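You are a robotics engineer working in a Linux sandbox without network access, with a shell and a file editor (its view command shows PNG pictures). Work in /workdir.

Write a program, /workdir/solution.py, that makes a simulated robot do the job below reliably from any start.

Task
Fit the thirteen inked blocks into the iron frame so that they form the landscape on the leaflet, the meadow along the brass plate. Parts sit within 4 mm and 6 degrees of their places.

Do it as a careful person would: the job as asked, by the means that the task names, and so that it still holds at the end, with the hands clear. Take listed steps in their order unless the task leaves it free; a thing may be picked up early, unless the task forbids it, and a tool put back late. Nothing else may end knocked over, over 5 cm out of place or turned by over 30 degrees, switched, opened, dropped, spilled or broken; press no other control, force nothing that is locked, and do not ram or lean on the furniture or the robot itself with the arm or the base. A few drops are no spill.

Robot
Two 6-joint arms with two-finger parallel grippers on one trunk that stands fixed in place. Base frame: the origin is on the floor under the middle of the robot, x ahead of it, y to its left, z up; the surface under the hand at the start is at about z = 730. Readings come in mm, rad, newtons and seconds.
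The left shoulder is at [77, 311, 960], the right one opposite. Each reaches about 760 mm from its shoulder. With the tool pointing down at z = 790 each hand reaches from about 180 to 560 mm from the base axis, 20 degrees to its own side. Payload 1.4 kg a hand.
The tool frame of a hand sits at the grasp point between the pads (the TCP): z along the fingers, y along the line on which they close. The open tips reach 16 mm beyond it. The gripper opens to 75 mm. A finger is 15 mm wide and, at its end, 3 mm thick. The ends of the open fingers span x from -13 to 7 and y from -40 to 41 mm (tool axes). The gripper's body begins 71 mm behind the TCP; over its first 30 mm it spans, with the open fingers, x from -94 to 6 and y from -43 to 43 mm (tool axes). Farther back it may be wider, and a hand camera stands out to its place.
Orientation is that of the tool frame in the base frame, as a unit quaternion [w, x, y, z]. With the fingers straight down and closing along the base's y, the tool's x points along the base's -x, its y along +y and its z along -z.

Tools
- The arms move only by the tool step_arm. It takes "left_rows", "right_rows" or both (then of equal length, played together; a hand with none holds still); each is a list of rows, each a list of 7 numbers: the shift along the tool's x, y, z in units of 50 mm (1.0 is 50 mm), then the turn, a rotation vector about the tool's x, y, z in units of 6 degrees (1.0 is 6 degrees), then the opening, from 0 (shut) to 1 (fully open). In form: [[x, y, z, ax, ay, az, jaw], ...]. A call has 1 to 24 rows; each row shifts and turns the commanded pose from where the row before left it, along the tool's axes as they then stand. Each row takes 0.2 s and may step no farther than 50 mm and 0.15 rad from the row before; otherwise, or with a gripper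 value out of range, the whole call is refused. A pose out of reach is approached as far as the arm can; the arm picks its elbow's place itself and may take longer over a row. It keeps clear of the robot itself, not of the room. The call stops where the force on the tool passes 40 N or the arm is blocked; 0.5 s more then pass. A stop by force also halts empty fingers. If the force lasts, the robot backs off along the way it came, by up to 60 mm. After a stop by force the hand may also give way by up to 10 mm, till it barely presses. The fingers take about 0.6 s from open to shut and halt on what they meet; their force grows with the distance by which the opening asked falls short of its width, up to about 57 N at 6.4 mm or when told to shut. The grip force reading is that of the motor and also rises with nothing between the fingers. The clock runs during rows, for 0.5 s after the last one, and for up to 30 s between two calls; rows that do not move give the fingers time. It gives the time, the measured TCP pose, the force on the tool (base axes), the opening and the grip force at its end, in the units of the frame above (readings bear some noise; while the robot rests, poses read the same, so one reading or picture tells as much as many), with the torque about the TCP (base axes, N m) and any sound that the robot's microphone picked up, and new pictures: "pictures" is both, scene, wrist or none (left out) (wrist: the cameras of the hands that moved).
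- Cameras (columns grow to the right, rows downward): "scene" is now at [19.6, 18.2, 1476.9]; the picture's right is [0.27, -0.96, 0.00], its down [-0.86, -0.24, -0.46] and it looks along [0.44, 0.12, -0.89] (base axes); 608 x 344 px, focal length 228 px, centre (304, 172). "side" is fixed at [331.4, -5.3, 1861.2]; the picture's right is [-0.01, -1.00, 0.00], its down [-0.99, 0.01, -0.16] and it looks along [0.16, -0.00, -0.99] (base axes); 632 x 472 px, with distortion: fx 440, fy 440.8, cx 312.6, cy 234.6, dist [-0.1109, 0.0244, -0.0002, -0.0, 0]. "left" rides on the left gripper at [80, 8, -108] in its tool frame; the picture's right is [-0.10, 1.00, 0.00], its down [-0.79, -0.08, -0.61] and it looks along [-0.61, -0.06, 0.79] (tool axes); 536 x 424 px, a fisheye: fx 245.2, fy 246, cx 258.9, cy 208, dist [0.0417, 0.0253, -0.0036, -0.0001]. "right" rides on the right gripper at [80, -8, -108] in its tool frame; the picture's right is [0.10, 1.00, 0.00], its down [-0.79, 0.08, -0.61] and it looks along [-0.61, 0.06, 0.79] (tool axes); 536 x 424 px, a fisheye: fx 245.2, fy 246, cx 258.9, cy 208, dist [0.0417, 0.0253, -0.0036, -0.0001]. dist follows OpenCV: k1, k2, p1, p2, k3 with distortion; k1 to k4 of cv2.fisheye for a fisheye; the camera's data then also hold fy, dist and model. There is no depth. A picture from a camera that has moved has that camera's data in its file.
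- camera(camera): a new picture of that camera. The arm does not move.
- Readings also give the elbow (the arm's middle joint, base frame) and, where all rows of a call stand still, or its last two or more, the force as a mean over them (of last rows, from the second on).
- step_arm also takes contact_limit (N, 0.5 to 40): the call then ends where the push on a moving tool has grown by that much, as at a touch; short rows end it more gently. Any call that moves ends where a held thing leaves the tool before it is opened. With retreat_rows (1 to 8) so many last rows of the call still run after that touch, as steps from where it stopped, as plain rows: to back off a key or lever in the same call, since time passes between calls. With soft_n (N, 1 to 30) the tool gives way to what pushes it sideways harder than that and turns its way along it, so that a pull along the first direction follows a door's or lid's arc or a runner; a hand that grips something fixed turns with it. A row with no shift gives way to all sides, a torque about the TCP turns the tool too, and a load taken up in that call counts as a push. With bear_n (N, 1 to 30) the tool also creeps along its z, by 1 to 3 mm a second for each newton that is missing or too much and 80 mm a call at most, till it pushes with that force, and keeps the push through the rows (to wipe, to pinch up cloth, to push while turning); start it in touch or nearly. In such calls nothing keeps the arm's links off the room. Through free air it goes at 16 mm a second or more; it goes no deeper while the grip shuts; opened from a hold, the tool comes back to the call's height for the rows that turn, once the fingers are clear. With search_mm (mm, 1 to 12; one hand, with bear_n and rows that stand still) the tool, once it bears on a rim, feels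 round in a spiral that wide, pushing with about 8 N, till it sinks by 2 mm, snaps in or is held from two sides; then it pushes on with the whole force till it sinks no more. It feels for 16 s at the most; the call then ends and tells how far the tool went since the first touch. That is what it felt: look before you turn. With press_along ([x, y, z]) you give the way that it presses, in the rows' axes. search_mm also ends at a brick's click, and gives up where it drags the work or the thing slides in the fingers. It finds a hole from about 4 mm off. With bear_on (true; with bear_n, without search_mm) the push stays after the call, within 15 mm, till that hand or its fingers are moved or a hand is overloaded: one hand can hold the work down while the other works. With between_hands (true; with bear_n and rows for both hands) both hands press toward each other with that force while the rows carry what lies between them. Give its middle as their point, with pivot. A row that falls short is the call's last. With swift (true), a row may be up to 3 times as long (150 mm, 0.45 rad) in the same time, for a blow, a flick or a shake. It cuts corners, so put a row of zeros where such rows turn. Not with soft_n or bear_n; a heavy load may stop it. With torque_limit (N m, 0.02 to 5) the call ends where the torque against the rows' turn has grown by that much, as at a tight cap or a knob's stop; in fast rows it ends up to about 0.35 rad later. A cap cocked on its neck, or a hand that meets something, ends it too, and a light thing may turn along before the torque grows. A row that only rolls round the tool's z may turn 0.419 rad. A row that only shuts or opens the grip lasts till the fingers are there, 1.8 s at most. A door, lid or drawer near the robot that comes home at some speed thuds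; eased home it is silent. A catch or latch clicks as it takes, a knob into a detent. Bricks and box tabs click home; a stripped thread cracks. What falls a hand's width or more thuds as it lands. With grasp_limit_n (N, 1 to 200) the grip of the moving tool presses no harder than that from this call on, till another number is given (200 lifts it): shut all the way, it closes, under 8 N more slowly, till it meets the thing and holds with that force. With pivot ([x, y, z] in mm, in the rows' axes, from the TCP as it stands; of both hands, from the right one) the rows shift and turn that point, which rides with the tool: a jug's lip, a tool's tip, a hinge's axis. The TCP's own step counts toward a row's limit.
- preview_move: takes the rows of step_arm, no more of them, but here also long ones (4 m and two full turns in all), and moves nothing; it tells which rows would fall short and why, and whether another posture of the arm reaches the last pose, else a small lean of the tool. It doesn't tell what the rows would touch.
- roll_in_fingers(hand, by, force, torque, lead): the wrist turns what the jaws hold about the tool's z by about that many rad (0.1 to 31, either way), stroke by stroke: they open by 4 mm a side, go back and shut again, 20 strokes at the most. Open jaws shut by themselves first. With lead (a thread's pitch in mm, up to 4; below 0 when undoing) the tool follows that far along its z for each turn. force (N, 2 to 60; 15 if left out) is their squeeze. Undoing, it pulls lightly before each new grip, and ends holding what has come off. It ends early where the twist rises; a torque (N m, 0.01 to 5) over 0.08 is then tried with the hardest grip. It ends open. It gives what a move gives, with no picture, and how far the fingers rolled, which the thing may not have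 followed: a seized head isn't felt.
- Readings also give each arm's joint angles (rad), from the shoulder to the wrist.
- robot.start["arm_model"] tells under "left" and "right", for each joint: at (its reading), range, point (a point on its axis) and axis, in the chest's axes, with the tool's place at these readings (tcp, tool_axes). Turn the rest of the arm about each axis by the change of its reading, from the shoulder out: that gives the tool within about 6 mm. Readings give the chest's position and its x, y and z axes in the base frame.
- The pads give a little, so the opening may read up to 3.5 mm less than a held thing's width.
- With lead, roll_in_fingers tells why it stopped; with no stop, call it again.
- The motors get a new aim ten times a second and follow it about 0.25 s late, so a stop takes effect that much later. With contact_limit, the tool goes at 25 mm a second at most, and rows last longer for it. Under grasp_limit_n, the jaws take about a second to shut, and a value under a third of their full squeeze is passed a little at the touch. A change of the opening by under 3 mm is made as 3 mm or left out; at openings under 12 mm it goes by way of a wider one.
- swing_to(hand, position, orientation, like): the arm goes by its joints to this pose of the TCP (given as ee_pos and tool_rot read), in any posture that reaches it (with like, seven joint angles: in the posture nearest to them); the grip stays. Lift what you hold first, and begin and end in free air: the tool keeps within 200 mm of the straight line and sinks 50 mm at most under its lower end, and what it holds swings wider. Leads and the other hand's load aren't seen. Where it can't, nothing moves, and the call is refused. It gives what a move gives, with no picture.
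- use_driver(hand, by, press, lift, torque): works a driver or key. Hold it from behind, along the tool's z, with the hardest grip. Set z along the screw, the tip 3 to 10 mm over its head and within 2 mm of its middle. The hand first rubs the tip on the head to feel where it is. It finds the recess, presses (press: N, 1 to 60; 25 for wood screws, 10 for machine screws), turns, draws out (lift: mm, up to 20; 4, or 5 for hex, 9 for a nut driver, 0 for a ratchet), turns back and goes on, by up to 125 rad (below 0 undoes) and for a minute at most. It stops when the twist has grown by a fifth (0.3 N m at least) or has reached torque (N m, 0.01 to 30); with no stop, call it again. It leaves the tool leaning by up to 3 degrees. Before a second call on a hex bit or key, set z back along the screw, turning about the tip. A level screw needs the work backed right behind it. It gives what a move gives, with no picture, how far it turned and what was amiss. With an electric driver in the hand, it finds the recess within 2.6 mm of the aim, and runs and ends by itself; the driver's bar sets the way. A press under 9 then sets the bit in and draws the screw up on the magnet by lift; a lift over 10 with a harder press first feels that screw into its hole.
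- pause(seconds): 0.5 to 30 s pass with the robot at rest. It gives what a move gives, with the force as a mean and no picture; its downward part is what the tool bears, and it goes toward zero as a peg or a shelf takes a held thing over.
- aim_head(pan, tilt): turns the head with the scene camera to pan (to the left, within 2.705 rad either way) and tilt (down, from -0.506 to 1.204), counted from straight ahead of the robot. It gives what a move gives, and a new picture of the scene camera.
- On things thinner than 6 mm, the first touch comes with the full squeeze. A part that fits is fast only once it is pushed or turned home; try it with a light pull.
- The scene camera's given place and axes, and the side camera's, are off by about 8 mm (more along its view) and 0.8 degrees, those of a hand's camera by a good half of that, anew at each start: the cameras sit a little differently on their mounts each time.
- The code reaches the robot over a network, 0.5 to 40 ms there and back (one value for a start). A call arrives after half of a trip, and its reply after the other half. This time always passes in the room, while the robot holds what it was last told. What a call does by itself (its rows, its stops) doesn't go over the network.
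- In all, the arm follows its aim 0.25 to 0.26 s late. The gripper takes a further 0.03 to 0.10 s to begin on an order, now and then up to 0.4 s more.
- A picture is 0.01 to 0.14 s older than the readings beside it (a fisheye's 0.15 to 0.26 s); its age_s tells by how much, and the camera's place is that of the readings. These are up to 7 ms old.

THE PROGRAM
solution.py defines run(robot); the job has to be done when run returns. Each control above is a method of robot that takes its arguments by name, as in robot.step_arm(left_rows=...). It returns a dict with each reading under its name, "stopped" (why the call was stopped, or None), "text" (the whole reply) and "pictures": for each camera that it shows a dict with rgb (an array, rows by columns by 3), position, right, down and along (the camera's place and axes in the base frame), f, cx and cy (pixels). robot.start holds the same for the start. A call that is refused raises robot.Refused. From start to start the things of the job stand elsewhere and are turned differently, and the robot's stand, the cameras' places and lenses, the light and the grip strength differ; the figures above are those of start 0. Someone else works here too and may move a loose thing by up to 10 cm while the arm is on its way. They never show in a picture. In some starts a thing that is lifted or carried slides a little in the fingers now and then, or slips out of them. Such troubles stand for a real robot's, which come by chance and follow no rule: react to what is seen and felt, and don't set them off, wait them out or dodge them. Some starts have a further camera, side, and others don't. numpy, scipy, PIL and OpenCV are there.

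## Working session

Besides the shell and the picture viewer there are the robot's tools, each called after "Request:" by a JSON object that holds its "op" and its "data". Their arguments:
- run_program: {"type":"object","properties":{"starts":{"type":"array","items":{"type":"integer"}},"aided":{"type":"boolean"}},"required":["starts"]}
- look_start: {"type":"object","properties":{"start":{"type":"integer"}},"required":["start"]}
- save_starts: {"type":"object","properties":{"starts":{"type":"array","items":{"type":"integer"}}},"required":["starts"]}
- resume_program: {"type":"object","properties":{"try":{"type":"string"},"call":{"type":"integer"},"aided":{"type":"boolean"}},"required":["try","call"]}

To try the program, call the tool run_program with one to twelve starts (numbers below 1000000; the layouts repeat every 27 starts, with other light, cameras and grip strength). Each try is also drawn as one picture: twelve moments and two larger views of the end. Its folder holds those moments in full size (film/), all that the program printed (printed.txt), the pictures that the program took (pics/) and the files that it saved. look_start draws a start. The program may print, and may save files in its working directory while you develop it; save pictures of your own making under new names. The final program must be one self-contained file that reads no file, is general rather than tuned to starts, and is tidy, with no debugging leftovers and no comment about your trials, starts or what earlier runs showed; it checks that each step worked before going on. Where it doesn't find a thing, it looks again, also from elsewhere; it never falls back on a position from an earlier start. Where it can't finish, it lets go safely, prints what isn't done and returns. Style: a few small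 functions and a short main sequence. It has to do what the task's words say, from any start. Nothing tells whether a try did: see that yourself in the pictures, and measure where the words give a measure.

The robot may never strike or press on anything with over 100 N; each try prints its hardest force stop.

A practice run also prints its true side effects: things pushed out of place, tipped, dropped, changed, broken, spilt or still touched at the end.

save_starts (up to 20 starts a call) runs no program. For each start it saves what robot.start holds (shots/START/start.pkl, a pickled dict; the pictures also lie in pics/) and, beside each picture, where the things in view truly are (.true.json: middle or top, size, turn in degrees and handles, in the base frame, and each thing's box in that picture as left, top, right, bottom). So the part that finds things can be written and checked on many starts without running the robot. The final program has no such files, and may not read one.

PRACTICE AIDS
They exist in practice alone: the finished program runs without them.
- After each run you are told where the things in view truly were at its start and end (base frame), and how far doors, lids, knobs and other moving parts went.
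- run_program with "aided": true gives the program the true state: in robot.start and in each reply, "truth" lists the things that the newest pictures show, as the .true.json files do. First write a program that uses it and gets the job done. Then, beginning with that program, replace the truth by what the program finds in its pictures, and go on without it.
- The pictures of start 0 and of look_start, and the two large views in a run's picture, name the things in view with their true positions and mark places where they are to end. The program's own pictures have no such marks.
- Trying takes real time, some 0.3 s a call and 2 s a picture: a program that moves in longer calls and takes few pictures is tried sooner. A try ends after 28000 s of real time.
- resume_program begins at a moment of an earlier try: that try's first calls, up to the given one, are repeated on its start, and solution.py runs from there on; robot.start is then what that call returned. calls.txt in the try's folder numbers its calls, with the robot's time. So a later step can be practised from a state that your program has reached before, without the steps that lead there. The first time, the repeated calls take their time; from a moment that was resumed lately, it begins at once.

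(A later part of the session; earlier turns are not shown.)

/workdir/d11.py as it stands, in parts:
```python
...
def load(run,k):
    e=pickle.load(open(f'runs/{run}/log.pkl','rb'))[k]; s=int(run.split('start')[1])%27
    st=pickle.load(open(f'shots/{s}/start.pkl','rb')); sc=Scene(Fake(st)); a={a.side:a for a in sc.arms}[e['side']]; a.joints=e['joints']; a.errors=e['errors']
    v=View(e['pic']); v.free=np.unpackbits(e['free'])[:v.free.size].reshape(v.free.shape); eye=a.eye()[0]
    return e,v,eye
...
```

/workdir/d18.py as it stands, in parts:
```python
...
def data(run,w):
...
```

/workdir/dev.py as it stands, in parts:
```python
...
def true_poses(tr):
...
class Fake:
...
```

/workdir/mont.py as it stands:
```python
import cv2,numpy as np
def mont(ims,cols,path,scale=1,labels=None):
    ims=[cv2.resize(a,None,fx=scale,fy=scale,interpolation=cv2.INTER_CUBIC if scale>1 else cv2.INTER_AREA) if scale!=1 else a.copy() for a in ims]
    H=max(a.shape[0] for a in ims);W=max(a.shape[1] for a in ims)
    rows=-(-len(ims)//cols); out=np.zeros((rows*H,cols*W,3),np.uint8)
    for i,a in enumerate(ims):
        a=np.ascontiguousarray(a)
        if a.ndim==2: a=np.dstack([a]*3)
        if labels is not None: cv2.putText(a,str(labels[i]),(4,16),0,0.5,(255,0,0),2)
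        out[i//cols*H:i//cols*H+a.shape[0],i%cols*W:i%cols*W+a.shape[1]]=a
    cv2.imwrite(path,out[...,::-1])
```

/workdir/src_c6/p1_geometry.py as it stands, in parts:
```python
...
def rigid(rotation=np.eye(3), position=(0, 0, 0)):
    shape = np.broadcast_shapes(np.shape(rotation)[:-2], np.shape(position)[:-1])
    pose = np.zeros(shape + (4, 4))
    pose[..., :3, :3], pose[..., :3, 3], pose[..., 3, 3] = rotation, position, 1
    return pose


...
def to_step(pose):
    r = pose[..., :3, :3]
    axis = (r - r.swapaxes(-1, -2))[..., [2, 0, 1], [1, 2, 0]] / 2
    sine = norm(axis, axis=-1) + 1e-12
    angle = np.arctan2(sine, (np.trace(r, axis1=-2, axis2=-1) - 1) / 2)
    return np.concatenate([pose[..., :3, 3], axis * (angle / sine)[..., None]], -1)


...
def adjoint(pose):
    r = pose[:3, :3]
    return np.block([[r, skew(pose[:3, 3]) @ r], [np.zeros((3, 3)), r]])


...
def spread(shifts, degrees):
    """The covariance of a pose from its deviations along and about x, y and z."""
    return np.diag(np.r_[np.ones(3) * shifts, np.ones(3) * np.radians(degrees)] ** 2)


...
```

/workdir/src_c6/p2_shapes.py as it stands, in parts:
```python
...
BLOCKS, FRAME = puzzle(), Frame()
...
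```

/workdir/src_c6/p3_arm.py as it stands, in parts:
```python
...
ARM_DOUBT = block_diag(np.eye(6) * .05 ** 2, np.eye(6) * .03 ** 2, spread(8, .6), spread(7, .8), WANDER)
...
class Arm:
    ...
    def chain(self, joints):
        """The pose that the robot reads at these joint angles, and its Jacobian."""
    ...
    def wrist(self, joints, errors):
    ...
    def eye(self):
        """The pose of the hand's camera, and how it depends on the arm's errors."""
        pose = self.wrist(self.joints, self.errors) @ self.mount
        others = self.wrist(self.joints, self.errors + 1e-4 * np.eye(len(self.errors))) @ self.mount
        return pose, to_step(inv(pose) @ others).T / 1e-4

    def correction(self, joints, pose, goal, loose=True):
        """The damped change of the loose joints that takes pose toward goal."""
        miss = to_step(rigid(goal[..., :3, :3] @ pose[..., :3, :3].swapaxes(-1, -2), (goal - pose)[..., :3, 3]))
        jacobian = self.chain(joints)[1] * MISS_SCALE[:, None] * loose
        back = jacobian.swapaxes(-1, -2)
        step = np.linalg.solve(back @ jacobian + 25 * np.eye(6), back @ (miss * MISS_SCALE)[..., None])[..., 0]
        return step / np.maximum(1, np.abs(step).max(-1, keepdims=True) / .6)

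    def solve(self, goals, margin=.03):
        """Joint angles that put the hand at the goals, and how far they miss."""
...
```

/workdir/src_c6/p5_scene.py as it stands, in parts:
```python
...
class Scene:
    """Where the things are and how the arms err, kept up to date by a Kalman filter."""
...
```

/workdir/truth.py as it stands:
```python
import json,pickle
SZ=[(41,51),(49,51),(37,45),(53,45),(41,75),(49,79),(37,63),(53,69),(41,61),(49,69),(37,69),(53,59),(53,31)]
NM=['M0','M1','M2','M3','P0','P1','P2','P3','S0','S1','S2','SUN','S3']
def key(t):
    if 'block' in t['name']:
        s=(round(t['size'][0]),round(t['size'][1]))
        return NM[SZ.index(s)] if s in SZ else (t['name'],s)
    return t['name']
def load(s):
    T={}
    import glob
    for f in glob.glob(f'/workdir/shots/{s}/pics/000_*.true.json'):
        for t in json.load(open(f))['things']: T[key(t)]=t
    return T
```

```bash
cd /workdir && awk '/plan sky block 3/{f=1} f' runs/021_start118/notes.txt | cut -c1-170 | head -130; cat runs/021_start118/printed.txt
```

```text
plan sky block 3 right True 15.00 [ 522.7 -371.   759.7]
down [-1.9  1.4 -1.4]
picked -1.40
    track 131 S2 0.94 0.58 [ 2.2 -0.5  0.9 -0.   0.6  0.2]
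    track 131 F 0.86 0.76 [ 5.6 11.4 -1.7  0.5 -0.3 -0.8] TRUE [-12.3  -5.2  41.3   1.    1. ]
    track 132 S2 0.96 0.60 [-0.  -0.3  0.3 -0.1  0.2  0.2]
    track 132 F 0.86 0.72 [ 3.6  3.8  0.6  0.1  0.  -0.5] TRUE [-12.2   2.8  28.3   1.    0. ]
near [-11.3   0.8  29.7  -0.1   0.6   0.6] 5.00
mid [-6.   2.6 16.1 -0.  -0.2 -0.1]
early [-5.1 -4.5 19.   1.1  2.1  0.6]
low [-5.6 -2.3 12.3  1.   2.2  0.5]
    track 133 S2 0.94 0.58 [-0.1 -0.   0.1 -3.9  0.4 -0.2]
    track 133 F 0.88 0.69 [ -5.2 -11.9  -1.4  -0.3  -0.1   0.7] TRUE [-0.1 11.8 13.3  3.  -1. ]
seen [ 0.8 10.2 14.  -1.7  2.6 -0. ]
    track 134 S2 0.97 0.60 [ 0.  -0.  -0.   0.3  0.1 -0.1]
    track 134 F 0.88 0.70 [-3.3 -6.1 -0.3 -0.3  0.   0.3] TRUE [-0.2  5.8 11.3  4.   0. ]
seen [  0.6   3.3  11.6   3.    2.4   0.2]
    track 135 F 0.86 0.75 [-2.  -0.2  3.3  0.2  0.2  0.2] TRUE [-0.2  4.8  6.3 11.   0. ]
    track 135 S2 0.71 1.00 [-0.2 -3.8  6.3 -6.8 -2.4  3.8]
after [-0.2 -3.8  6.3 -6.8 -2.4  3.8] 0.71 10.35
SETBACK the sky block 3 does not lie flat in its place
RUB [-0.2 -3.8  6.3 -6.8 -2.4  3.8]
    track 136 S2 0.74 0.88 [ 5.4  5.2  1.7 -5.   2.   3.5]
    track 137 S2 0.59 0.88 [ 10.8   2.2   2.2   0.2   0.4   0.3]
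    track 137 S2 0.78 0.83 [ 12.2  13.5   5.5   0.6   1.8   0.5]
    track 138 F 0.82 0.87 [ 8.2 14.9  2.2  0.1  0.3 -0.8] TRUE [-1.2  5.8  6.3 11.   0. ]
    track 138 S2 0.94 1.00 [ 0.8  1.6  9.3  9.7  0.4  0.2]
after [ 0.8  1.6  9.3  9.7  0.4  0.2] 0.94 14.41
SETBACK the sky block 3 does not lie flat in its place
    track 139 F 0.86 0.86 [ -9.5 -16.7   0.3  -0.3  -0.2   1.2] TRUE [-1.2  5.8  6.3 11.   0. ]
plan sky block 3 right True 20.00 [514.  -21.2 773.1]
    track 140 S2 0.93 1.00 [-11.7 -14.4   0.1   1.1  -0.2   0.3]
    track 141 S2 0.94 1.00 [ 0.  -0.5 -0.3  0.  -0.1 -0.1]
    track 142 S2 0.94 1.00 [-0.   0.1 -0.8  0.1 -0.2 -0.2]
down [ 0.9 -0.2 -0.8]
picked -1.40
    track 143 S2 0.93 0.57 [-0.2  0.3  0.2 -0.3 -0.4 -0. ]
    track 143 F 0.88 0.73 [ 0.7 -0.3 -0.7 -0.2  0.2 -0.3] TRUE [-9.3  1.8 41.3  0.   1. ]
    track 144 S2 0.94 0.55 [-0.1 -0.4  0.4 -0.2  0.2  0.4]
    track 144 F 0.88 0.72 [-1.   2.2 -0.3  0.7  0.  -0.1] TRUE [-7.2  3.8 29.3  0.   0. ]
near [-5.9  1.3 30.3 -0.7  0.1  0.5] 4.96
mid [-5.7  6.1 16.7  0.1  0.1 -0.1]
early [ 1.9 -3.1 15.2  0.7  1.2 -0.1]
low [ 1.8  1.4  9.7  1.3  1.1 -0.1]
    track 145 S2 0.98 0.57 [-0.1 -0.5  0.2  1.6  0.  -0. ]
    track 145 F 0.90 0.67 [ 0.5 -1.9 -2.8 -0.3  0.   0. ] TRUE [-0.2  3.8 10.3  4.   0. ]
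seen [ 0.5  1.3 10.9  3.7  1.  -0. ]
    track 146 F 0.86 0.75 [-0.5  0.6  2.1  0.3 -0.1  0. ] TRUE [-0.2  3.8  6.3 11.   0. ]
    track 146 S2 0.96 1.00 [ 0.2 -0.3  8.  10.  -0.2 -0. ]
after [ 0.2 -0.3  8.  10.  -0.2 -0. ] 0.96 13.24
SETBACK the sky block 3 does not lie flat in its place
RUB [ 0.2 -0.3  8.  10.  -0.2 -0. ]
    track 147 S2 0.93 0.89 [ 6.3  9.5 -1.6 -0.8  1.1  0.2]
    track 148 S2 0.93 0.83 [ 5.5  6.8 -1.2  0.3  0.4 -0.5]
    track 149 F 0.77 0.86 [ 6.3 10.4  0.8 -0.1  0.2 -0.7] TRUE [-1.1  4.8  6.3 11.  -1. ]
    track 149 S2 0.95 1.00 [ 0.7  0.5  9.2  9.4  0.4  0.1]
after [ 0.7  0.5  9.2  9.4  0.4  0.1] 0.95 14.14
SETBACK the sky block 3 does not lie flat in its place
RUB [ 0.7  0.5  9.2  9.4  0.4  0.1]
    track 151 S2 0.93 0.82 [ 0.4 -0.3 -0.4  0.3  0.  -0.1]
    track 152 F 0.77 0.92 [-1.5 -2.7 -0.2 -0.2 -0.2  0.3] TRUE [-1.1  4.8  6.3 11.  -1. ]
    track 152 S2 0.95 1.00 [ 0.2  2.2  8.4  9.6  1.1  0.2]
after [ 0.2  2.2  8.4  9.6  1.1  0.2] 0.95 13.75
SETBACK the sky block 3 does not lie flat in its place
    track 153 F 0.86 0.87 [ -5.4 -11.9   0.1  -0.1  -0.3   0.3] TRUE [-1.1  4.8  6.3 11.  -1. ]
plan sky block 3 right True 15.00 [503.3 -14.  772.5]
    track 154 S2 0.95 1.00 [-6.5 -8.5 -0.4  1.6 -1.2 -0.6]
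    track 155 S2 0.95 1.00 [-0.8 -0.3 -0.5  0.1 -0.1  0. ]
    track 156 S2 0.94 1.00 [-0.6  0.1 -0.7  0.1 -0.2 -0.1]
down [-0.   1.9 -1.3]
picked -1.20
    track 157 S2 0.92 0.60 [ 2.  -1.6  0.8  0.4  2.1  0.3]
    track 157 F 0.86 0.76 [ 5.6 11.7 -0.3  0.4  0.2 -0.4] TRUE [-10.3 -10.2  41.3   2.    1. ]
    track 158 S2 0.95 0.62 [ 0.  -0.5  0.4 -0.2  0.8  0.3]
    track 158 F 0.87 0.74 [ 6.4 13.8 -0.4  0.7 -0.1 -0.7] TRUE [-13.3  -6.2  28.3   1.    1. ]
near [-12.4  -7.9  29.1  -0.6   0.6   1.1] 5.26
mid [-6.8  3.4 14.6 -0.1  0.2  0.2]
early [-2.8 -5.3 19.1  1.   1.4  0.3]
low [-2.8 -3.   7.   0.8  1.4  0.3]
    track 159 S2 0.55 0.80 [ -0.2 -13.5  -4.  -11.4  -2.3  -6.3]
    track 159 F 0.86 0.68 [-2.5 -8.2 -1.8 -0.2 -0.   0.4] TRUE [-1.   3.8 11.3 21.  -2. ]
seen [ -0.3  -8.9   4.7 -10.   -0.8  -6. ]
    track 160 S2 0.59 0.82 [ 0.2  0.7 -0.8  0.5  0.8 -0.9]
    track 160 F 0.82 0.57 [ -7.9 -11.2   1.1  -0.3  -0.    0.9] TRUE [  0.5  23.8  35.3  11.    4. ]
near [ 2.6 11.  25.7  0.6  0.7 -2. ] -2.26
SETBACK the sky block 3 sits badly in the fingers
aside [ 295.    0.  752.] 0.00 15.00
plan sky block 3 right True 20.00 [ 290.3    4.3  757.4]
down [ 0.5  0.7  1.4]
picked -1.40
    track 166 S2 0.92 0.57 [ 0.8  0.7 -2.4 -0.8 -1.7 -0.2]
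    track 166 F 0.84 0.72 [ 2.4 -1.3 -2.3 -0.2 -0.1  0.4] TRUE [-10.2   6.8  43.3   2.    0. ]
    track 167 S2 0.93 0.57 [-0.1 -0.9  0.7 -0.4  0.3  0.6]
    track 167 F 0.85 0.72 [-2.   1.3  4.   0.5  0.6 -0.2] TRUE [-5.3  3.8 27.3  0.   1. ]
near [-4.2  1.1 25.4 -0.9 -0.1  0.9] 5.03
mid [-5.9  3.8 17.2  0.1 -0.3  0.1]
early [ 2.  -3.2 17.6  1.   1.1 -0.2]
low [ 1.2 -1.3  3.7  0.9  0.8  0. ]
    track 168 S2 0.97 0.57 [-0.1 -0.5  0.2  0.2 -0.1  0.1]
    track 168 F 0.87 0.66 [ 0.5 -1.  -3.7 -0.2 -0.1 -0.1] TRUE [-0.2 -0.2  8.3  3.   0. ]
seen [ 0.7 -2.3  9.   1.5  1.1  0.1]
    track 169 F 0.87 0.76 [-0.5 -0.4  1.9 -0.  -0.1  0. ] TRUE [-0.2  0.8  0.3  0.   0. ]
    track 169 S2 0.86 1.00 [-0.2 -1.8  1.6 -1.6 -0.2  1.1]
after [-0.2 -1.8  1.6 -1.6 -0.2  1.1] 0.86 2.69
DONE S2 6 [-0.2  0.8  0.3  0.   0. ] 240
plan sky block 2 right False -0.00 [ 543.8 -249.5  759.2]
down [ 6.   0.3  8.1]
down [ 1.8 -1.1  0.7]
picked -1.20
aside [ 546.3 -255.5  758.4] 0.00 0.00
plan sky block 2 right True 25.00 [ 543.2 -259.4  760.6]
down [ 1.   0.9 -1.3]
picked -1.20
REPLY ['stopped in row 5 (right hand): the held thing left the tool; the commanded pose is now the measured one']
SETBACK the right arm stopped: stopped in row 5 (right hand): the held thing left the tool; the commanded pose is now the measured one
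plan sky block 2 right True 25.00 [ 538.3 -253.7  761.5]
down [-1.  -1.  -1.7]
down [ 1.   0.   1.3]
picked -1.20
    track 184 S1 0.91 0.63 [-1.1 -0.6  0.4  0.1 -0.   0.4]
    track 184 F 0.84 0.69 [ 2.4  7.2 -1.1  0.5 -0.  -0.6] TRUE [-9.   1.8 43.3  0.   1. ]
    track 185 S1 0.95 0.63 [ 0.  -0.3  0.1  0.2  0.1  0.3]
    track 185 F 0.82 0.67 [ 5.5  6.6 -0.4  0.2 -0.2 -0.5] TRUE [-10.8   6.8  30.3   0.    0. ]
near [-10.4   6.2  30.2  -0.1   0.3   0.6] 7.19
mid [-6.5 11.3 14.6 -0.1 -0.1  0.1]
early [-5.8 -6.9 16.3  0.7  2.1  0.7]
low [-5.7 -4.6 10.3  0.3  1.8  0.7]
    track 186 S1 0.96 0.63 [-0.2 -0.   0.1  0.1 -0.  -0.2]
    track 186 F 0.79 0.61 [ -5.5 -11.2  -0.8  -0.4   0.1   0.6] TRUE [ 0.4  9.8 12.3  3.  -1. ]
seen [ 0.8  9.2 12.   1.9  2.1 -0.2]
Setback: the sun block 4 has moved.
Setback: the sky block 3 does not lie flat in its place.
Setback: the sky block 3 does not lie flat in its place.
Setback: the sky block 3 does not lie flat in its place.
Setback: the sky block 3 does not lie flat in its place.
Setback: the sky block 3 does not lie flat in its place.
Setback: the sky block 3 sits badly in the fingers.
Setback: the right arm stopped: stopped in row 5 (right hand): the held thing left the tool; the commanded pose is now the measured one.
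All thirteen blocks lie in the frame.
real 1092 202
```

```bash
cd /workdir && cat d18.py; cat dev.py | head -40
```

```text
from dev import *
np.set_printoptions(precision=2,suppress=True,linewidth=200)
def data(run,w):
    L=pickle.load(open(run+'/log.pkl','rb')); G=pickle.load(open(run+'/gl.pkl','rb')); s=int(run.split('start')[1])%27
    sc=Scene(Fake(pickle.load(open(f'shots/{s}/start.pkl','rb')))); out=[]
    for a in sc.arms:
        S=np.zeros(6); q=a.joints; ev=sorted([(g['pic']-.5,i,g) for i,g in enumerate(G) if g['side']==a.side]+[(k,0,e) for k,e in enumerate(L) if e['side']==a.side],key=lambda t:t[:2]); D=[]
        for k,_,e in ev:
            S=np.clip(S+(e['joints']-q)/w,-1,1); q=e['joints']
            if 'tracks' in e:
                T=[t for t in e['tracks'] if t[0]=='F' and t[5]>.7 and t[6]>.5]
                if T: D.append((q,S,T[-1][4],e['errors'],e['poses']['F']))
        out.append((a,D))
    return out
def fit(a,D,use):
    F=D[-1][4]; err=D[-1][3].copy(); err[24:]=0; A=[];b=[]
    for q,S,P,_,_ in D:
        a.joints=q; a.errors=err; eye,J=a.eye(); pose=inv(eye)@F
        Jq=(-adjoint(inv(pose))@J); A.append(np.c_[Jq[:,:24],np.eye(6),Jq[:,:6]*S*use]); b.append(to_step(inv(pose)@P))
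    A=np.array(A); b=np.array(b); W=1/np.array([1.5,1.5,1.5,.006,.006,.004]); prior=inv(block_diag(ARM_DOUBT[:24,:24],spread(10,2),np.eye(6)*.02**2))
    Aw=(A*W[:,None]).reshape(-1,36); x=np.linalg.solve(Aw.T@Aw+prior,Aw.T@(b*W).ravel()); r=b-A@x
    return r.std(0)[:3],np.degrees(x[30:])
if __name__=='__main__':
  for run in sorted(glob.glob('runs/021*')):
    for a,D in data(run,float(sys.argv[1])):
        if len(D)>14: r0,_=fit(a,D,0); r1,x=fit(a,D,1); print(run[-3:],a.side[0],len(D),r0,r1,x)
import pickle,json,glob,sys,time
from solution import *
import truth
from mont import mont
np.set_printoptions(precision=2,suppress=True,linewidth=200)
SHORT=dict(zip(BLOCKS,'M3 M2 M1 M0 P3 P2 P1 P0 SUN S3 S2 S1 S0'.split())); SHORT[FRAME]='F'
BY={v:k for k,v in SHORT.items()}
def true_poses(tr):
    W={}
    for t in tr:
        k=truth.key(t)
        if k=='iron frame': W[FRAME]=shift(*t['centre'][:2],t['centre'][2]-8.3)@turn('z',np.radians(t['yaw']))
        elif k in BY:
            b=BY[k]; c=(b.outline.min(0)+b.outline.max(0))/2
            W[b]=shift(*t['centre'])@turn('z',np.radians(t['yaw']))@shift(-c[0],-c[1],11)
    return W
def tilts(tr): return {BY[truth.key(t)]:t['tilt'] for t in tr if truth.key(t) in BY}
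class Fake:
    def __init__(s,start): s.start=start
def draw(view,sights,scale=2,colour=(255,0,0)):
    im=cv2.resize(view.lens['rgb'],None,fx=scale,fy=scale,interpolation=cv2.INTER_CUBIC)
    m=cv2.resize(view.free,None,fx=scale,fy=scale,interpolation=cv2.INTER_NEAREST)
    im[cv2.Canny(m*255,50,100)>0]=(0,255,255)
    for thing,pose,label in sights:
        E=visible_edges(view,thing,pose,{t:p for t,p,_ in sights})
        for u in view.project(apply(pose,E[:,:3])): cv2.circle(im,tuple(((u+.5)*scale-.5).round().astype(int)),1,colour,-1)
        u=view.project(pose[:3,3][None])[0]*scale; cv2.putText(im,label,(int(u[0])-20,int(u[1])),0,.45,(255,255,255),2);cv2.putText(im,label,(int(u[0])-20,int(u[1])),0,.45,(0,0,0),1)
    return im
STARTS=[3,6,8,12,15,19,26,31,40,47,50,52]
```

```bash
cd /workdir && cat > d19.py <<'E'
from d18 import *
def fit(a,D,use):
    F=D[-1][4]; err=D[-1][3].copy(); err[24:]=0; A=[];b=[]
    for q,S,P,_,_ in D:
        a.joints=q; a.errors=err; eye,J=a.eye(); pose=inv(eye)@F
        Jq=(-adjoint(inv(pose))@J); A.append(np.c_[Jq[:,:24],np.eye(6),Jq[:,:6]*S*use]); b.append(to_step(inv(pose)@P))
    A=np.array(A); b=np.array(b); W=1/np.array([1.5,1.5,1.5,.006,.006,.004]); prior=inv(block_diag(ARM_DOUBT[:24,:24],spread(10,2),np.eye(6)*.02**2))
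    ok=(norm(b[:,:3],axis=1)<40)&(np.abs(b[:,3:]).max(1)<.1); w=ok*1.
    for it in range(6):
        Aw=(A*W[:,None]*w[:,None,None]).reshape(-1,36); x=np.linalg.solve(Aw.T@Aw+prior,Aw.T@(b*W*w[:,None]).ravel()); r=b-A@x
        w=ok/np.sqrt(1+(norm(r*W,axis=1)/4)**2)
    return np.sqrt((r[ok]**2).mean(0))[:3],np.degrees(x[30:]),ok.sum()
for run in sorted(glob.glob('runs/021*')):
    for ws in zip(*[data(run,w) for w in (.002,.006,.015)]):
        a,D=ws[0]
        if len(D)>14:
            r0,_,n=fit(a,D,0); o=[fit(a,D,1) for a,D in ws]; print(run[-3:],a.side[0],len(D),n,r0,'|',*[round(float(norm(k[0])),2) for k in o],o[1][0],o[1][1])
E
time python3 d19.py
```

```text
110 l 35 32 [ 1.24  1.01  0.63] | 1.1 0.89 0.89 [ 0.59  0.54  0.4 ] [-0.24 -0.05 -0.01 -0.04 -0.01 -0.12]
110 r 22 19 [ 1.55  0.81  0.85] | 1.19 1.28 1.46 [ 1.    0.47  0.65] [-0.25 -0.07 -0.07 -0.03 -0.1  -0.41]
114 r 43 40 [ 1.82  1.12  1.19] | 1.62 1.78 1.93 [ 0.97  0.99  1.12] [-0.25 -0.04 -0.05 -0.09 -0.11 -0.18]
115 l 44 41 [ 1.37  0.91  1.03] | 1.21 1.13 1.27 [ 0.67  0.6   0.69] [-0.2  -0.08 -0.1  -0.08 -0.04 -0.06]
115 r 15 12 [ 1.1   0.75  0.59] | 0.69 0.67 0.79 [ 0.36  0.26  0.49] [-0.22 -0.04 -0.02  0.02 -0.16 -0.06]
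118 l 27 24 [ 1.2   1.1   1.23] | 1.38 1.2 1.42 [ 0.83  0.7   0.52] [-0.26 -0.11 -0.13 -0.14 -0.14 -0.2 ]
118 r 51 48 [ 4.13  6.1   1.15] | 7.2 7.03 6.46 [ 3.94  5.73  1.05] [-0.25 -0.05 -0.06 -0.07 -0.19 -0.02]
120 l 46 44 [ 1.5   1.09  0.87] | 1.42 1.1 1.14 [ 0.58  0.59  0.72] [-0.24 -0.05 -0.07 -0.1  -0.05 -0.16]
123 l 20 19 [ 0.52  0.48  0.67] | 0.74 0.82 0.84 [ 0.55  0.38  0.47] [-0.08 -0.04 -0.06 -0.08 -0.13 -0.08]
123 r 41 40 [ 2.71  1.62  1.19] | 3.08 3.12 3.05 [ 2.39  1.57  1.25] [-0.14  0.05 -0.04 -0.04  0.1  -0.13]
124 r 27 27 [ 1.47  1.1   1.41] | 1.43 1.52 1.86 [ 0.96  0.81  0.86] [-0.2  -0.16 -0.02 -0.01 -0.06 -0.16]
126 l 39 39 [ 1.21  1.55  1.08] | 1.84 1.61 1.64 [ 1.12  0.94  0.67] [-0.26 -0.1  -0.09 -0.09 -0.06 -0.2 ]
127 l 46 43 [ 1.46  0.93  0.81] | 1.26 1.0 1.07 [ 0.66  0.57  0.49] [-0.19 -0.07 -0.03 -0.04 -0.06 -0.12]
129 l 49 46 [ 1.32  0.74  0.73] | 1.12 0.9 0.93 [ 0.63  0.51  0.38] [-0.22 -0.07 -0.04 -0.07 -0.03 -0.09]
131 l 36 36 [ 0.67  0.91  0.52] | 0.89 0.89 1.06 [ 0.46  0.62  0.43] [-0.19 -0.02 -0.01 -0.04  0.   -0.14]
131 r 18 18 [ 1.25  1.27  0.75] | 0.74 0.71 0.78 [ 0.43  0.48  0.3 ] [-0.2  -0.08 -0.01 -0.06 -0.17 -0.11]
133 l 24 24 [ 0.83  1.15  0.62] | 0.81 0.8 0.93 [ 0.47  0.49  0.43] [-0.23 -0.05 -0.05 -0.08 -0.03 -0.08]
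133 r 18 18 [ 1.32  1.39  0.68] | 1.12 1.09 1.39 [ 0.7   0.69  0.47] [-0.21 -0.04 -0.01 -0.04  0.07 -0.11]
real	0m4.260s
user	0m3.559s
sys	0m0.738s
```

```bash
cd /workdir && cat > d20.py <<'E'
from dev import *
run=sys.argv[1]; side=sys.argv[2]
L=pickle.load(open(run+'/log.pkl','rb')); G=pickle.load(open(run+'/gl.pkl','rb')); s=int(run.split('start')[1])%27
sc=Scene(Fake(pickle.load(open(f'shots/{s}/start.pkl','rb')))); a=[x for x in sc.arms if x.side==side][0]
S=np.zeros(6); q=a.joints; ev=sorted([(g['pic']-.5,i,g) for i,g in enumerate(G) if g['side']==a.side]+[(k,0,e) for k,e in enumerate(L) if e['side']==a.side],key=lambda t:t[:2])
err=[e for e in L if e['side']==side and e['tracks']][8]['errors'].copy(); err[24:]=0
for k,_,e in ev:
    S=np.clip(S+(e['joints']-q)/.006,-1,1); q=e['joints']
    if 'tracks' in e:
        T=[t for t in e['tracks'] if t[0]=='F' and t[5]>.7 and t[6]>.5]
        if T:
            F=true_poses(e['truth'].values())[FRAME]; a.joints=q; a.errors=err; eye,J=a.eye(); true=F@inv(T[-1][4])
            d=to_step(rigid(true[:3,:3]@eye[:3,:3].T,true[:3,3]-eye[:3,3]))
            print(k,np.round(d*[1,1,1,57.3,57.3,57.3],1),S.round(0).astype(int),q.round(2),F[:2,3],round(float(e['pic'].get('age_s',0)),2))
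E
python3 d20.py runs/021_start118 right
```

```text
22 [248.    3.9   0.   -0.3   2.2 179.7] [ 1  1 -1  1  1  1] [ 0.65  0.93  0.8   1.15  1.69  0.69] [ 472.    0.] 0.18
23 [ 59.3 250.8  -2.7   0.8   1.4 179.3] [ 1 -1  1 -1 -1 -1] [ 0.66  0.83  1.01  1.02  1.49 -0.69] [ 472.    0.] 0.18
24 [204.2 166.6  -2.6   0.9   2.  179.6] [ 1  1 -1 -1  1  1] [ 0.67  0.84  0.99  1.01  1.59 -0.01] [ 472.    0.] 0.21
40 [17.1 -9.7 -1.9  0.9 -1.3 -1.1] [ 1  1 -1  1 -1 -1] [ 0.65  0.93  1.09  1.02  1.59  0.65] [ 472.    0.] 0.21
41 [15.9 -9.2 -3.   1.  -1.  -0.7] [ 1 -1  1 -1  1  1] [ 0.67  0.91  1.19  0.91  1.61  0.66] [ 472.    0.] 0.21
42 [15.7 -6.9 -1.9  1.  -1.3 -0.5] [ 0  0  1  0  1  0] [ 0.66  0.86  1.37  0.74  1.61  0.65] [ 472.    0.] 0.21
43 [15.  -8.8 -4.7  0.9 -1.1 -0.7] [ 0 -1 -1  1 -1  0] [ 0.66  0.8   1.31  0.85  1.6   0.65] [ 472.    0.] 0.2
52 [12.7 -6.5 -1.4  1.  -1.  -0.6] [ 1  1 -1  1 -1 -1] [ 0.73  1.09  0.79  1.16  1.59  0.71] [ 472.    0.] 0.19
53 [13.4 -5.7 -2.1  0.9 -0.9 -0.2] [ 0 -1  1 -1  1 -1] [ 0.72  1.08  0.87  1.06  1.6   0.71] [ 472.    0.] 0.19
54 [17.1 -5.3 -0.7  0.9 -0.9 -0.6] [ 0 -1  1 -1  0  0] [ 0.72  0.99  1.13  0.87  1.6   0.72] [ 472.    0.] 0.2
55 [16.6 -7.8 -3.1  1.  -1.  -0.7] [ 0 -1 -1  1  0  0] [ 0.72  0.94  1.06  0.98  1.6   0.72] [ 472.    0.] 0.2
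92 [15.1 -7.4  0.8  1.3 -1.  -0.5] [ 1  1 -1  1  1  1] [ 0.8   1.13  0.69  0.97  1.84  0.77] [ 472.    0.] 0.2
93 [17.6 -8.2  0.3  1.1 -0.8 -0.6] [ 0  1 -1  1  1  0] [ 0.8   1.13  0.76  0.9   1.85  0.77] [ 472.    0.] 0.18
94 [17.7 -7.6  1.7  1.  -0.8 -0.5] [ 0 -1  1 -1  0  0] [ 0.81  1.04  1.03  0.69  1.85  0.78] [472.  -1.] 0.18
95 [17.7 -8.4 -1.3  1.1 -0.9 -0.4] [ 0 -1 -1  1  0  0] [ 0.81  0.99  0.97  0.78  1.86  0.78] [472.  -1.] 0.2
110 [-0.9 -0.4 -2.3  1.  -1.   0.6] [-1  1 -1  1  0 -1] [ 0.49  1.18  0.61  1.18  1.64  0.47] [472.  -1.] 0.19
111 [-3.1  0.2 -0.9  0.9 -0.9  0.6] [-1  1 -1 -1  1  0] [ 0.47  1.22  0.58  1.15  1.66  0.48] [472.  -1.] 0.19
112 [ 8.5 -4.6 -2.5  0.9 -1.4 -0.3] [ 0 -1  1 -1 -1 -1] [ 0.47  1.08  0.96  0.87  1.63  0.48] [472.  -1.] 0.19
113 [ 9.9 -4.9 -2.   0.9 -1.9 -0.2] [-1  1 -1  1 -1 -1] [ 0.47  1.06  1.    0.88  1.61  0.48] [472.  -1.] 0.19
114 [ 7.6 -6.  -3.8  0.7 -1.2 -0.1] [-1 -1 -1  1 -1 -1] [ 0.47  1.03  0.9   1.    1.61  0.48] [472.  -1.] 0.18
124 [ 6.1 -5.3 -1.9  0.5 -1.3 -0.7] [ 1  1 -1  1 -1 -1] [ 0.49  1.06  0.82  0.93  1.72  0.48] [472.  -1.] 0.21
125 [10.3 -7.  -2.9  0.8 -1.1 -0.2] [ 1 -1  1 -1  1 -1] [ 0.49  1.02  0.96  0.8   1.74  0.46] [472.  -1.] 0.21
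126 [13.8 -7.2 -1.3  0.7 -1.3 -0.5] [ 0 -1  1 -1  1  0] [ 0.49  0.94  1.21  0.59  1.73  0.47] [472.  -1.] 0.2
127 [14.4 -9.2 -2.2  0.9 -1.3 -0.5] [ 0 -1 -1  1  1  1] [ 0.5   0.89  1.16  0.69  1.73  0.47] [472.  -1.] 0.19
131 [ 0.8 -2.8  0.4  1.  -0.8  0.4] [ 1  1 -1  1  1  1] [ 0.58  1.18  0.59  1.06  1.75  0.55] [472.  -1.] 0.2
132 [-2.3  0.8  0.1  1.  -0.7  0.8] [-1  1 -1 -1  1  1] [ 0.57  1.23  0.54  1.05  1.77  0.56] [472.  -1.] 0.21
133 [ 9.9 -4.9  0.8  1.2 -1.  -0.1] [ 0 -1  1 -1  0 -1] [ 0.56  1.09  0.89  0.8   1.76  0.55] [472.  -1.] 0.19
134 [15.6 -7.9  0.4  1.2 -1.3 -0.3] [ 0 -1  1 -1 -1 -1] [ 0.6   0.97  1.15  0.61  1.81  0.56] [472.  -1.] 0.2
135 [15.1 -9.6 -2.5  1.  -1.1 -0.4] [ 0 -1 -1  1 -1 -1] [ 0.6   0.93  1.1   0.7   1.81  0.56] [472.  -1.] 0.21
138 [-1.3  0.2 -2.9  0.9 -1.   0.5] [-1 -1  1  1  0 -1] [ 0.49  1.18  0.59  1.1   1.52  0.12] [472.  -1.] 0.19
139 [12.7 -9.5 -4.   1.1 -1.3 -0.7] [ 1 -1  1 -1  1 -1] [ 0.63  0.99  0.89  0.95  1.6  -0.  ] [472.  -1.] 0.18
143 [14.6 -8.8 -2.   0.9 -1.6 -0.5] [-1  1 -1  1 -1 -1] [ 0.61  1.    0.96  0.8   1.79  0.56] [472.  -1.] 0.19
144 [14.4 -9.8 -0.9  0.9 -0.8 -0.4] [-1  1  1 -1 -1  0] [ 0.61  1.    1.    0.76  1.79  0.57] [472.  -1.] 0.2
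145 [15.8 -8.1  0.5  0.9 -1.4 -0.5] [ 0 -1  1 -1 -1  0] [ 0.6   0.94  1.21  0.56  1.8   0.57] [472.  -1.] 0.19
146 [15.3 -9.4 -1.8  1.  -1.  -0.5] [ 0 -1 -1  1  0  0] [ 0.6   0.9   1.15  0.65  1.8   0.57] [472.  -1.] 0.2
149 [ 2.9 -2.  -3.   0.9 -1.2  0.2] [-1 -1  1  1 -1 -1] [ 0.53  1.1   0.72  0.99  1.55 -0.05] [472.  -1.] 0.18
152 [ 4.5 -4.6 -2.   1.1 -1.4 -0.1] [-1 -1 -1  1 -1 -1] [ 0.55  1.05  0.81  0.96  1.47 -0.75] [472.  -1.] 0.21
153 [ 15.6 -10.6  -4.4   1.2  -1.5  -0.4] [ 1 -1  1 -1  1  1] [ 0.65  0.97  0.94  0.94  1.59 -0.01] [472.  -1.] 0.21
157 [ 6.8 -5.5 -1.8  0.9 -1.1  0. ] [-1  1 -1  1 -1 -1] [ 0.59  1.1   0.75  0.98  1.74  0.57] [472.  -1.] 0.21
158 [-2.1 -1.2 -0.7  1.1 -0.5  0.6] [ 1  1 -1  1  1  1] [ 0.59  1.26  0.48  1.11  1.78  0.57] [472.  -1.] 0.2
159 [ 7.  -3.5  0.2  1.1 -0.9  0.2] [ 0  1 -1  0  0  0] [ 0.57  1.14  0.81  0.86  1.78  0.56] [472.  -1.] 0.2
160 [ 15.3 -10.1  -1.7   1.1  -1.1  -0.5] [ 1 -1  1 -1  1 -1] [ 0.6   0.95  1.1   0.6   1.84  0.47] [472.  -1.] 0.21
166 [14.4 -7.7 -0.1  1.2 -1.2 -0.8] [-1  1 -1 -1 -1 -1] [ 0.61  1.    0.96  0.79  1.8   0.57] [472.  -1.] 0.21
167 [14.5 -8.6 -3.6  0.6 -0.7 -0.5] [-1 -1  1 -1 -1 -1] [ 0.6   0.96  1.08  0.68  1.78  0.56] [472.  -1.] 0.19
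168 [15.1 -8.1 -0.   1.  -1.2 -0.5] [ 0 -1  1 -1  1  0] [ 0.6   0.91  1.27  0.51  1.78  0.57] [472.  -1.] 0.21
169 [14.7 -9.4 -2.5  1.1 -1.1 -0.5] [ 0 -1 -1  1  1  0] [ 0.6   0.87  1.21  0.6   1.78  0.57] [472.  -1.] 0.21
184 [ 8.9 -7.4  1.1  1.1 -0.6  0.1] [ 1  1 -1 -1  1  1] [ 0.67  1.14  0.71  0.85  1.86  0.62] [472.  -1.] 0.19
185 [ 3.6 -2.7  1.6  1.2 -0.5  0.4] [-1  1 -1  0  1  1] [ 0.66  1.2   0.63  0.86  1.87  0.62] [472.  -1.] 0.2
186 [16.3 -7.6  1.1  1.1 -1.1 -0.3] [ 0 -1  1 -1  0  0] [ 0.66  1.06  0.99  0.6   1.86  0.63] [472.  -1.] 0.19
187 [16.6 -8.2  0.6  1.1 -1.3 -0.5] [-1  0  0  1 -1 -1] [ 0.67  1.03  1.07  0.56  1.85  0.63] [472.  -1.] 0.19
188 [16.8 -9.4 -0.9  1.1 -0.9 -0.5] [-1 -1 -1  1  0 -1] [ 0.68  0.99  1.    0.67  1.86  0.63] [472.  -1.] 0.2
```

```bash
cd /workdir && ls runs/021_start118 runs/021_start118/film; ls shots/10 shots/10/pics; python3 - <<'E'
import json,glob
for f in glob.glob('shots/10/pics/*scene.true.json'):
    for t in json.load(open(f)) if isinstance(json.load(open(f)),list) else json.load(open(f)).get('things',[]):
        print({k:v for k,v in t.items() if k!='box'})
E
```

```text
runs/021_start118:
calls.txt
film
film.png
gl.pkl
log.pkl
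notes.txt
pics
printed.txt
solution.py

runs/021_start118/film:
00_0s.png
01_32s.png
02_68s.png
03_113s.png
04_162s.png
05_229s.png
06_358s.png
07_496s.png
08_645s.png
09_758s.png
10_886s.png
11_1001s.png
shots/10:
pics
start.pkl

shots/10/pics:
000_left.json
000_left.png
000_left.true.json
000_right.json
000_right.png
000_right.true.json
000_scene.json
000_scene.png
000_scene.true.json
000_side.json
000_side.png
000_side.true.json
{'name': 'iron frame', 'centre': [472.0, 0.0, 746.0], 'size': [213.0, 179.0, 17.0], 'yaw': -90.0, 'tilt': 0, 'foot_top_z': [738.0, 755.0]}
{'name': 'meadow block', 'centre': [292.0, -244.0, 741.0], 'size': [41.0, 51.0, 22.0], 'yaw': -93.0, 'tilt': 0, 'foot_top_z': [730.0, 752.0]}
{'name': 'mountain block', 'centre': [422.0, -168.0, 749.0], 'size': [41.0, 75.0, 22.0], 'yaw': -94.0, 'tilt': 0, 'foot_top_z': [738.0, 760.0]}
{'name': 'sky block', 'centre': [609.0, 164.0, 749.0], 'size': [41.0, 61.0, 22.0], 'yaw': 137.0, 'tilt': 0, 'foot_top_z': [738.0, 760.0]}
{'name': 'meadow block', 'centre': [652.0, -360.0, 749.0], 'size': [49.0, 51.0, 22.0], 'yaw': 95.0, 'tilt': 0, 'foot_top_z': [738.0, 760.0]}
{'name': 'mountain block', 'centre': [422.0, 168.0, 749.0], 'size': [49.0, 79.0, 22.0], 'yaw': -92.0, 'tilt': 0, 'foot_top_z': [738.0, 760.0]}
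{'name': 'sky block', 'centre': [569.0, -256.0, 749.0], 'size': [49.0, 69.0, 22.0], 'yaw': 96.0, 'tilt': 0, 'foot_top_z': [738.0, 760.0]}
{'name': 'meadow block', 'centre': [317.0, -358.0, 741.0], 'size': [37.0, 45.0, 22.0], 'yaw': 54.0, 'tilt': 0, 'foot_top_z': [730.0, 752.0]}
{'name': 'mountain block', 'centre': [528.0, 344.0, 749.0], 'size': [37.0, 63.0, 22.0], 'yaw': -95.0, 'tilt': 0, 'foot_top_z': [738.0, 760.0]}
{'name': 'sky block', 'centre': [531.0, -380.0, 749.0], 'size': [37.0, 69.0, 22.0], 'yaw': -41.0, 'tilt': 0, 'foot_top_z': [738.0, 760.0]}
{'name': 'meadow block', 'centre': [277.0, 332.0, 741.0], 'size': [53.0, 45.0, 22.0], 'yaw': -174.0, 'tilt': 0, 'foot_top_z': [730.0, 752.0]}
{'name': 'mountain block', 'centre': [528.0, 256.0, 749.0], 'size': [53.0, 69.0, 22.0], 'yaw': -95.0, 'tilt': 0, 'foot_top_z': [738.0, 760.0]}
{'name': 'sun block', 'centre': [422.0, 256.0, 749.0], 'size': [53.0, 59.0, 22.0], 'yaw': -85.0, 'tilt': 0, 'foot_top_z': [738.0, 760.0]}
{'name': 'sky block', 'centre': [605.0, 53.0, 749.0], 'size': [53.0, 31.0, 22.0], 'yaw': -139.0, 'tilt': 0, 'foot_top_z': [738.0, 760.0]}
{'name': 'gray project board', 'centre': [540.0, 0.0, 734.0], 'size': [760.0, 330.0, 8.0], 'yaw': -90.0, 'tilt': 0, 'foot_top_z': [730.0, 738.0]}
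```

View /workdir/runs/021_start118/film.png

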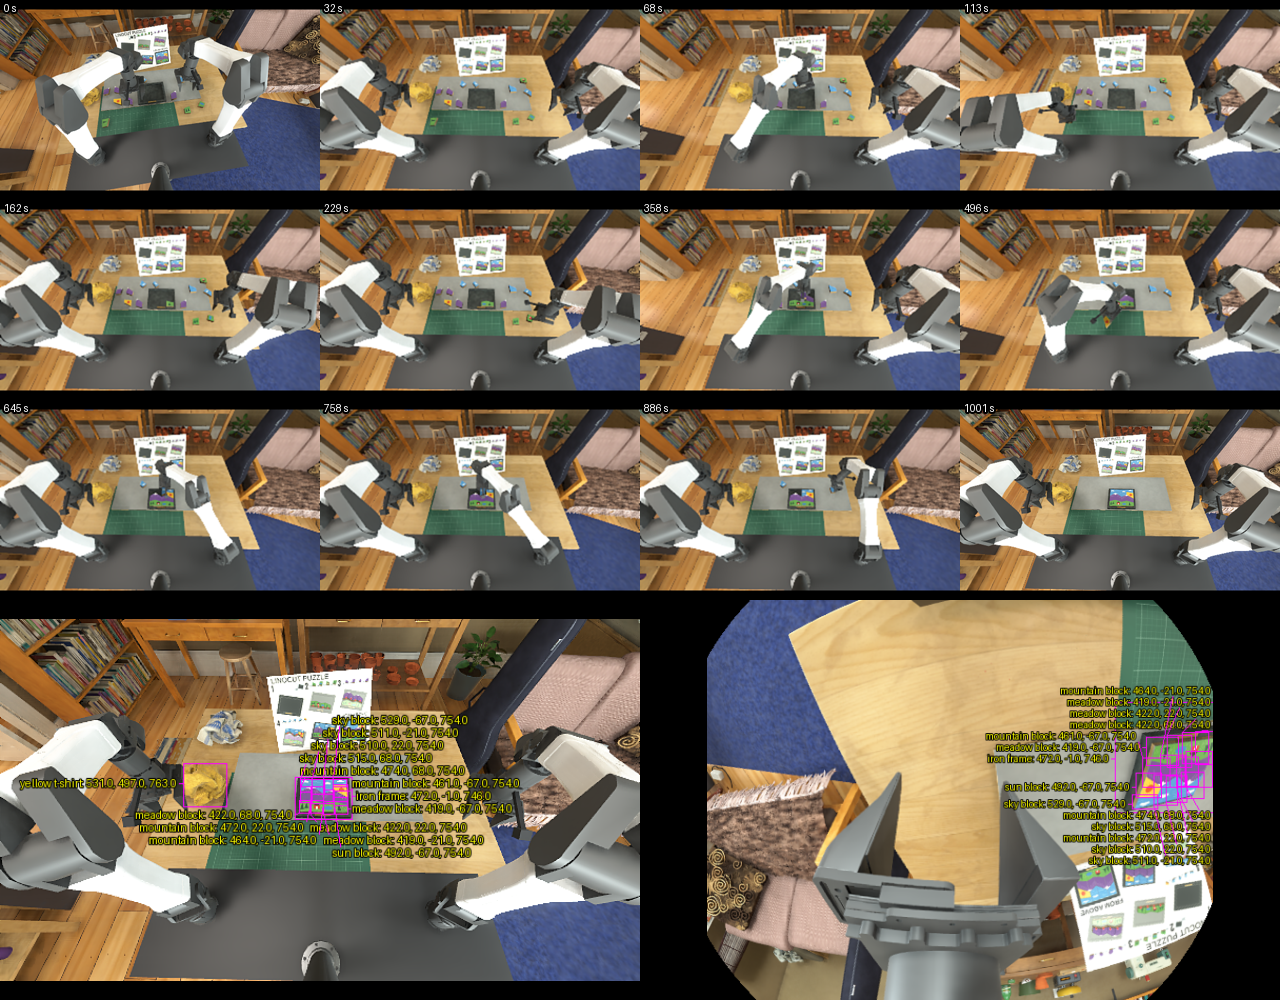

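```bash
cd /workdir && cat >> d20.py <<'E'
            q2=q.copy()
            for _ in range(30): q2=q2+a.correction(q2,a.wrist(q2,err)@a.mount,true)
            print('       dq',np.degrees(q2-q).round(1),'q',np.degrees(q).round(0), 'tcp',a.chain(q)[0][:3,3].round(0))
E
python3 d20.py runs/021_start118 right | grep -A1 -E '^(40|43|52|53|54|92|94|110|111|112|114|124|126|131|132|133|134|138|139|143|144|149|152|157|158|159|160|184|185|186) ' | grep -v '^--' | awk 'NR%2==1{k=$1} NR%2==0{print k,$0}'; python3 - <<'E'
import pickle
s=pickle.load(open('/workdir/shots/10/start.pkl','rb'))
print(s['arm_model']['right'])
E
```

```text
40        dq [-2.4  0.9 -1.9 -0.6  0.1 -1.3] q [ 37.  53.  62.  58.  91.  37.] tcp [ 419.    2.  822.]
43        dq [-2.1  0.8 -0.8 -1.3 -0.1 -1.4] q [ 38.  46.  75.  48.  92.  37.] tcp [410.  -2. 825.]
52        dq [-1.6  0.7 -1.5 -0.5 -0.1 -1. ] q [ 42.  62.  45.  67.  91.  41.] tcp [ 415.   50.  824.]
53        dq [-1.5  1.3 -2.5 -0.  -0.1 -1.3] q [ 41.  62.  50.  61.  92.  41.] tcp [ 421.   47.  806.]
54        dq [-1.9  1.5 -3.3  0.5 -0.2 -1.3] q [ 41.  57.  64.  50.  92.  41.] tcp [ 410.   39.  786.]
92        dq [-1.8 -0.1 -0.3 -1.5 -0.5 -1.3] q [  46.   65.   39.   56.  106.   44.] tcp [ 463.   96.  834.]
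94        dq [-2.1  0.4 -1.5 -0.6 -0.5 -1.5] q [  46.   60.   59.   40.  106.   44.] tcp [ 455.   87.  793.]
110        dq [ 0.1 -2.2  4.3 -3.5 -0.4 -0.5] q [ 28.  67.  35.  68.  94.  27.] tcp [515. -49. 824.]
111        dq [ 0.3 -3.2  6.1 -4.1 -0.5 -0.3] q [ 27.  70.  33.  66.  95.  27.] tcp [529. -57. 810.]
112        dq [-1.   0.3 -0.7 -1.3 -0.3 -0.7] q [ 27.  62.  55.  50.  93.  27.] tcp [516. -59. 784.]
114        dq [-1.   0.3 -0.2 -1.5 -0.2 -0.9] q [ 27.  59.  52.  58.  92.  27.] tcp [506. -59. 821.]
124        dq [-1.  -0.6  1.1 -1.9  0.2 -0.3] q [ 28.  61.  47.  53.  98.  27.] tcp [543. -50. 831.]
126        dq [-1.6  0.9 -2.  -0.6 -0.3 -1. ] q [ 28.  54.  69.  34.  99.  27.] tcp [527. -56. 791.]
131        dq [-0.3 -2.5  4.5 -3.3 -0.6 -0.6] q [  33.   68.   34.   61.  100.   32.] tcp [527.  -1. 828.]
132        dq [ 0.3 -2.7  5.1 -3.6 -0.6 -0.4] q [  33.   71.   31.   60.  101.   32.] tcp [537.  -5. 816.]
133        dq [-1.1  0.4 -1.3 -0.7 -0.7 -0.9] q [  32.   63.   51.   46.  101.   32.] tcp [532. -12. 799.]
134        dq [-1.8  0.6 -1.6 -1.  -0.7 -1.4] q [  34.   56.   66.   35.  104.   32.] tcp [517.  -8. 798.]
138        dq [ 0.2 -2.6  5.3 -3.9 -0.3 -0.3] q [ 28.  67.  34.  63.  87.   7.] tcp [528. -34. 830.]
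139        dq [-1.9  0.2 -0.1 -1.8 -0.4 -1.1] q [36. 57. 51. 55. 91. -0.] tcp [ 484.    3.  841.]
143        dq [-1.8  0.4 -0.8 -1.6 -0.2 -1.3] q [  35.   57.   55.   46.  103.   32.] tcp [ 515.    3.  828.]
144        dq [-1.9  0.7 -1.4 -0.8 -0.7 -1.4] q [  35.   57.   57.   43.  102.   32.] tcp [ 516.    2.  818.]
149        dq [-0.3 -1.2  2.4 -2.7 -0.2 -0.5] q [30. 63. 41. 57. 89. -3.] tcp [528. -25. 835.]
152        dq [-0.7 -1.2  2.3 -2.8 -0.3 -0.5] q [ 32.  60.  46.  55.  84. -43.] tcp [531. -23. 839.]
157        dq [-0.9 -0.7  1.3 -2.2 -0.3 -0.9] q [  34.   63.   43.   56.  100.   33.] tcp [ 515.    0.  827.]
158        dq [ 0.  -3.9  7.6 -4.9 -0.7 -0.5] q [  34.   72.   28.   63.  102.   33.] tcp [531.  -1. 816.]
159        dq [-0.8 -0.  -0.4 -1.1 -0.7 -0.8] q [  33.   65.   46.   49.  102.   32.] tcp [532. -12. 795.]
160        dq [-2.   0.5 -0.9 -1.5 -0.9 -1.3] q [  34.   55.   63.   34.  105.   27.] tcp [537.  -6. 824.]
184        dq [-1.3 -0.7  0.9 -1.7 -0.9 -1.2] q [  38.   65.   41.   49.  106.   35.] tcp [ 530.   44.  830.]
185        dq [-0.5 -1.2  1.9 -2.  -0.9 -0.7] q [  38.   69.   36.   49.  107.   36.] tcp [ 542.   42.  818.]
186        dq [-1.8  0.9 -2.2 -0.5 -0.8 -1.3] q [  38.   61.   57.   35.  106.   36.] tcp [ 529.   36.  799.]
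{'at': [0.34296, 0.32184, 0.0, 1.54811, 1.26257, 1.56015, 0.33999], 'range': [[-2.58309, 3.01942], [-1.53589, 2.05949], [0.0, 0.0], [0.03491, 3.05433], [-1.53589, 1.53589], [0.03491, 3.10669], [-2.05949, 2.05949]], 'point': [[60.0, -300.0, -40.9], [78.8, -293.3, 0.0], [78.8, -293.3, 0.0], [157.5, -265.2, 250.4], [394.6, -180.5, 235.6], [432.5, -167.0, 161.9], [395.4, -179.8, 126.3]], 'axis': [[0.0, 0.0, 1.0], [-0.3362, 0.9418, 0.0], [0.0, 0.0, 0.0], [-0.3362, 0.9418, 0.0], [-0.3362, 0.9418, 0.0], [-0.9417, -0.3362, -0.0091], [0.005, 0.0132, -0.9999]], 'slides': [False, False, False, False, False, False, False], 'tcp': [352.1, -178.2, -4.9], 'tool_axes': [[-1.0, -0.0029, -0.005], [-0.0029, 0.9999, 0.0132], [0.005, 0.0132, -0.9999]]}
```

```bash
cd /workdir && python3 - <<'E'
from dev import *
L=pickle.load(open('runs/021_start118/log.pkl','rb'))
ims=[L[k]['pic']['rgb'] for k in (132,144,158,138)]
top=np.hstack(ims[:2]); bot=np.hstack(ims[2:]); 
cv2.imwrite('v/a.png',np.vstack([top,bot])[...,::-1])
a=cv2.imread('runs/021_start118/film/08_645s.png'); b=cv2.imread('shots/10/pics/000_side.png'); print(a.shape,b.shape)
cv2.imwrite('v/b.png',np.hstack([cv2.resize(a,None,fx=b.shape[0]/a.shape[0],fy=b.shape[0]/a.shape[0]),b]))
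for k in (131,132,133,143,144,158): print(k,{n:v for n,v in L[k]['pic'].items() if n in('position','along','age_s')})
E
grep -n . runs/021_start118/calls.txt | sed -n 1,5p | cut -c1-300
```

```text
(400, 640, 3) (472, 632, 3)
131 {'position': array([414.9, -10.7, 901.3]), 'along': array([ 0.84,  0.07, -0.53]), 'age_s': 0.199}
132 {'position': array([424.4, -11.6, 887.4]), 'along': array([ 0.85,  0.05, -0.52]), 'age_s': 0.208}
133 {'position': array([416.7, -20.3, 866.5]), 'along': array([ 0.87,  0.06, -0.49]), 'age_s': 0.191}
143 {'position': array([397.1,  -7.5, 892.7]), 'along': array([ 0.88,  0.08, -0.46]), 'age_s': 0.192}
144 {'position': array([398.2,  -9. , 881.1]), 'along': array([ 0.89,  0.08, -0.46]), 'age_s': 0.197}
158 {'position': array([418.3,  -6.3, 888.7]), 'along': array([ 0.85,  0.04, -0.53]), 'age_s': 0.195}
1:1 3.6 s step_arm
2:2 4.3 s swing_to
3:3 6.8 s step_arm
4:4 7.6 s swing_to
5:5 8.7 s aim_head
```

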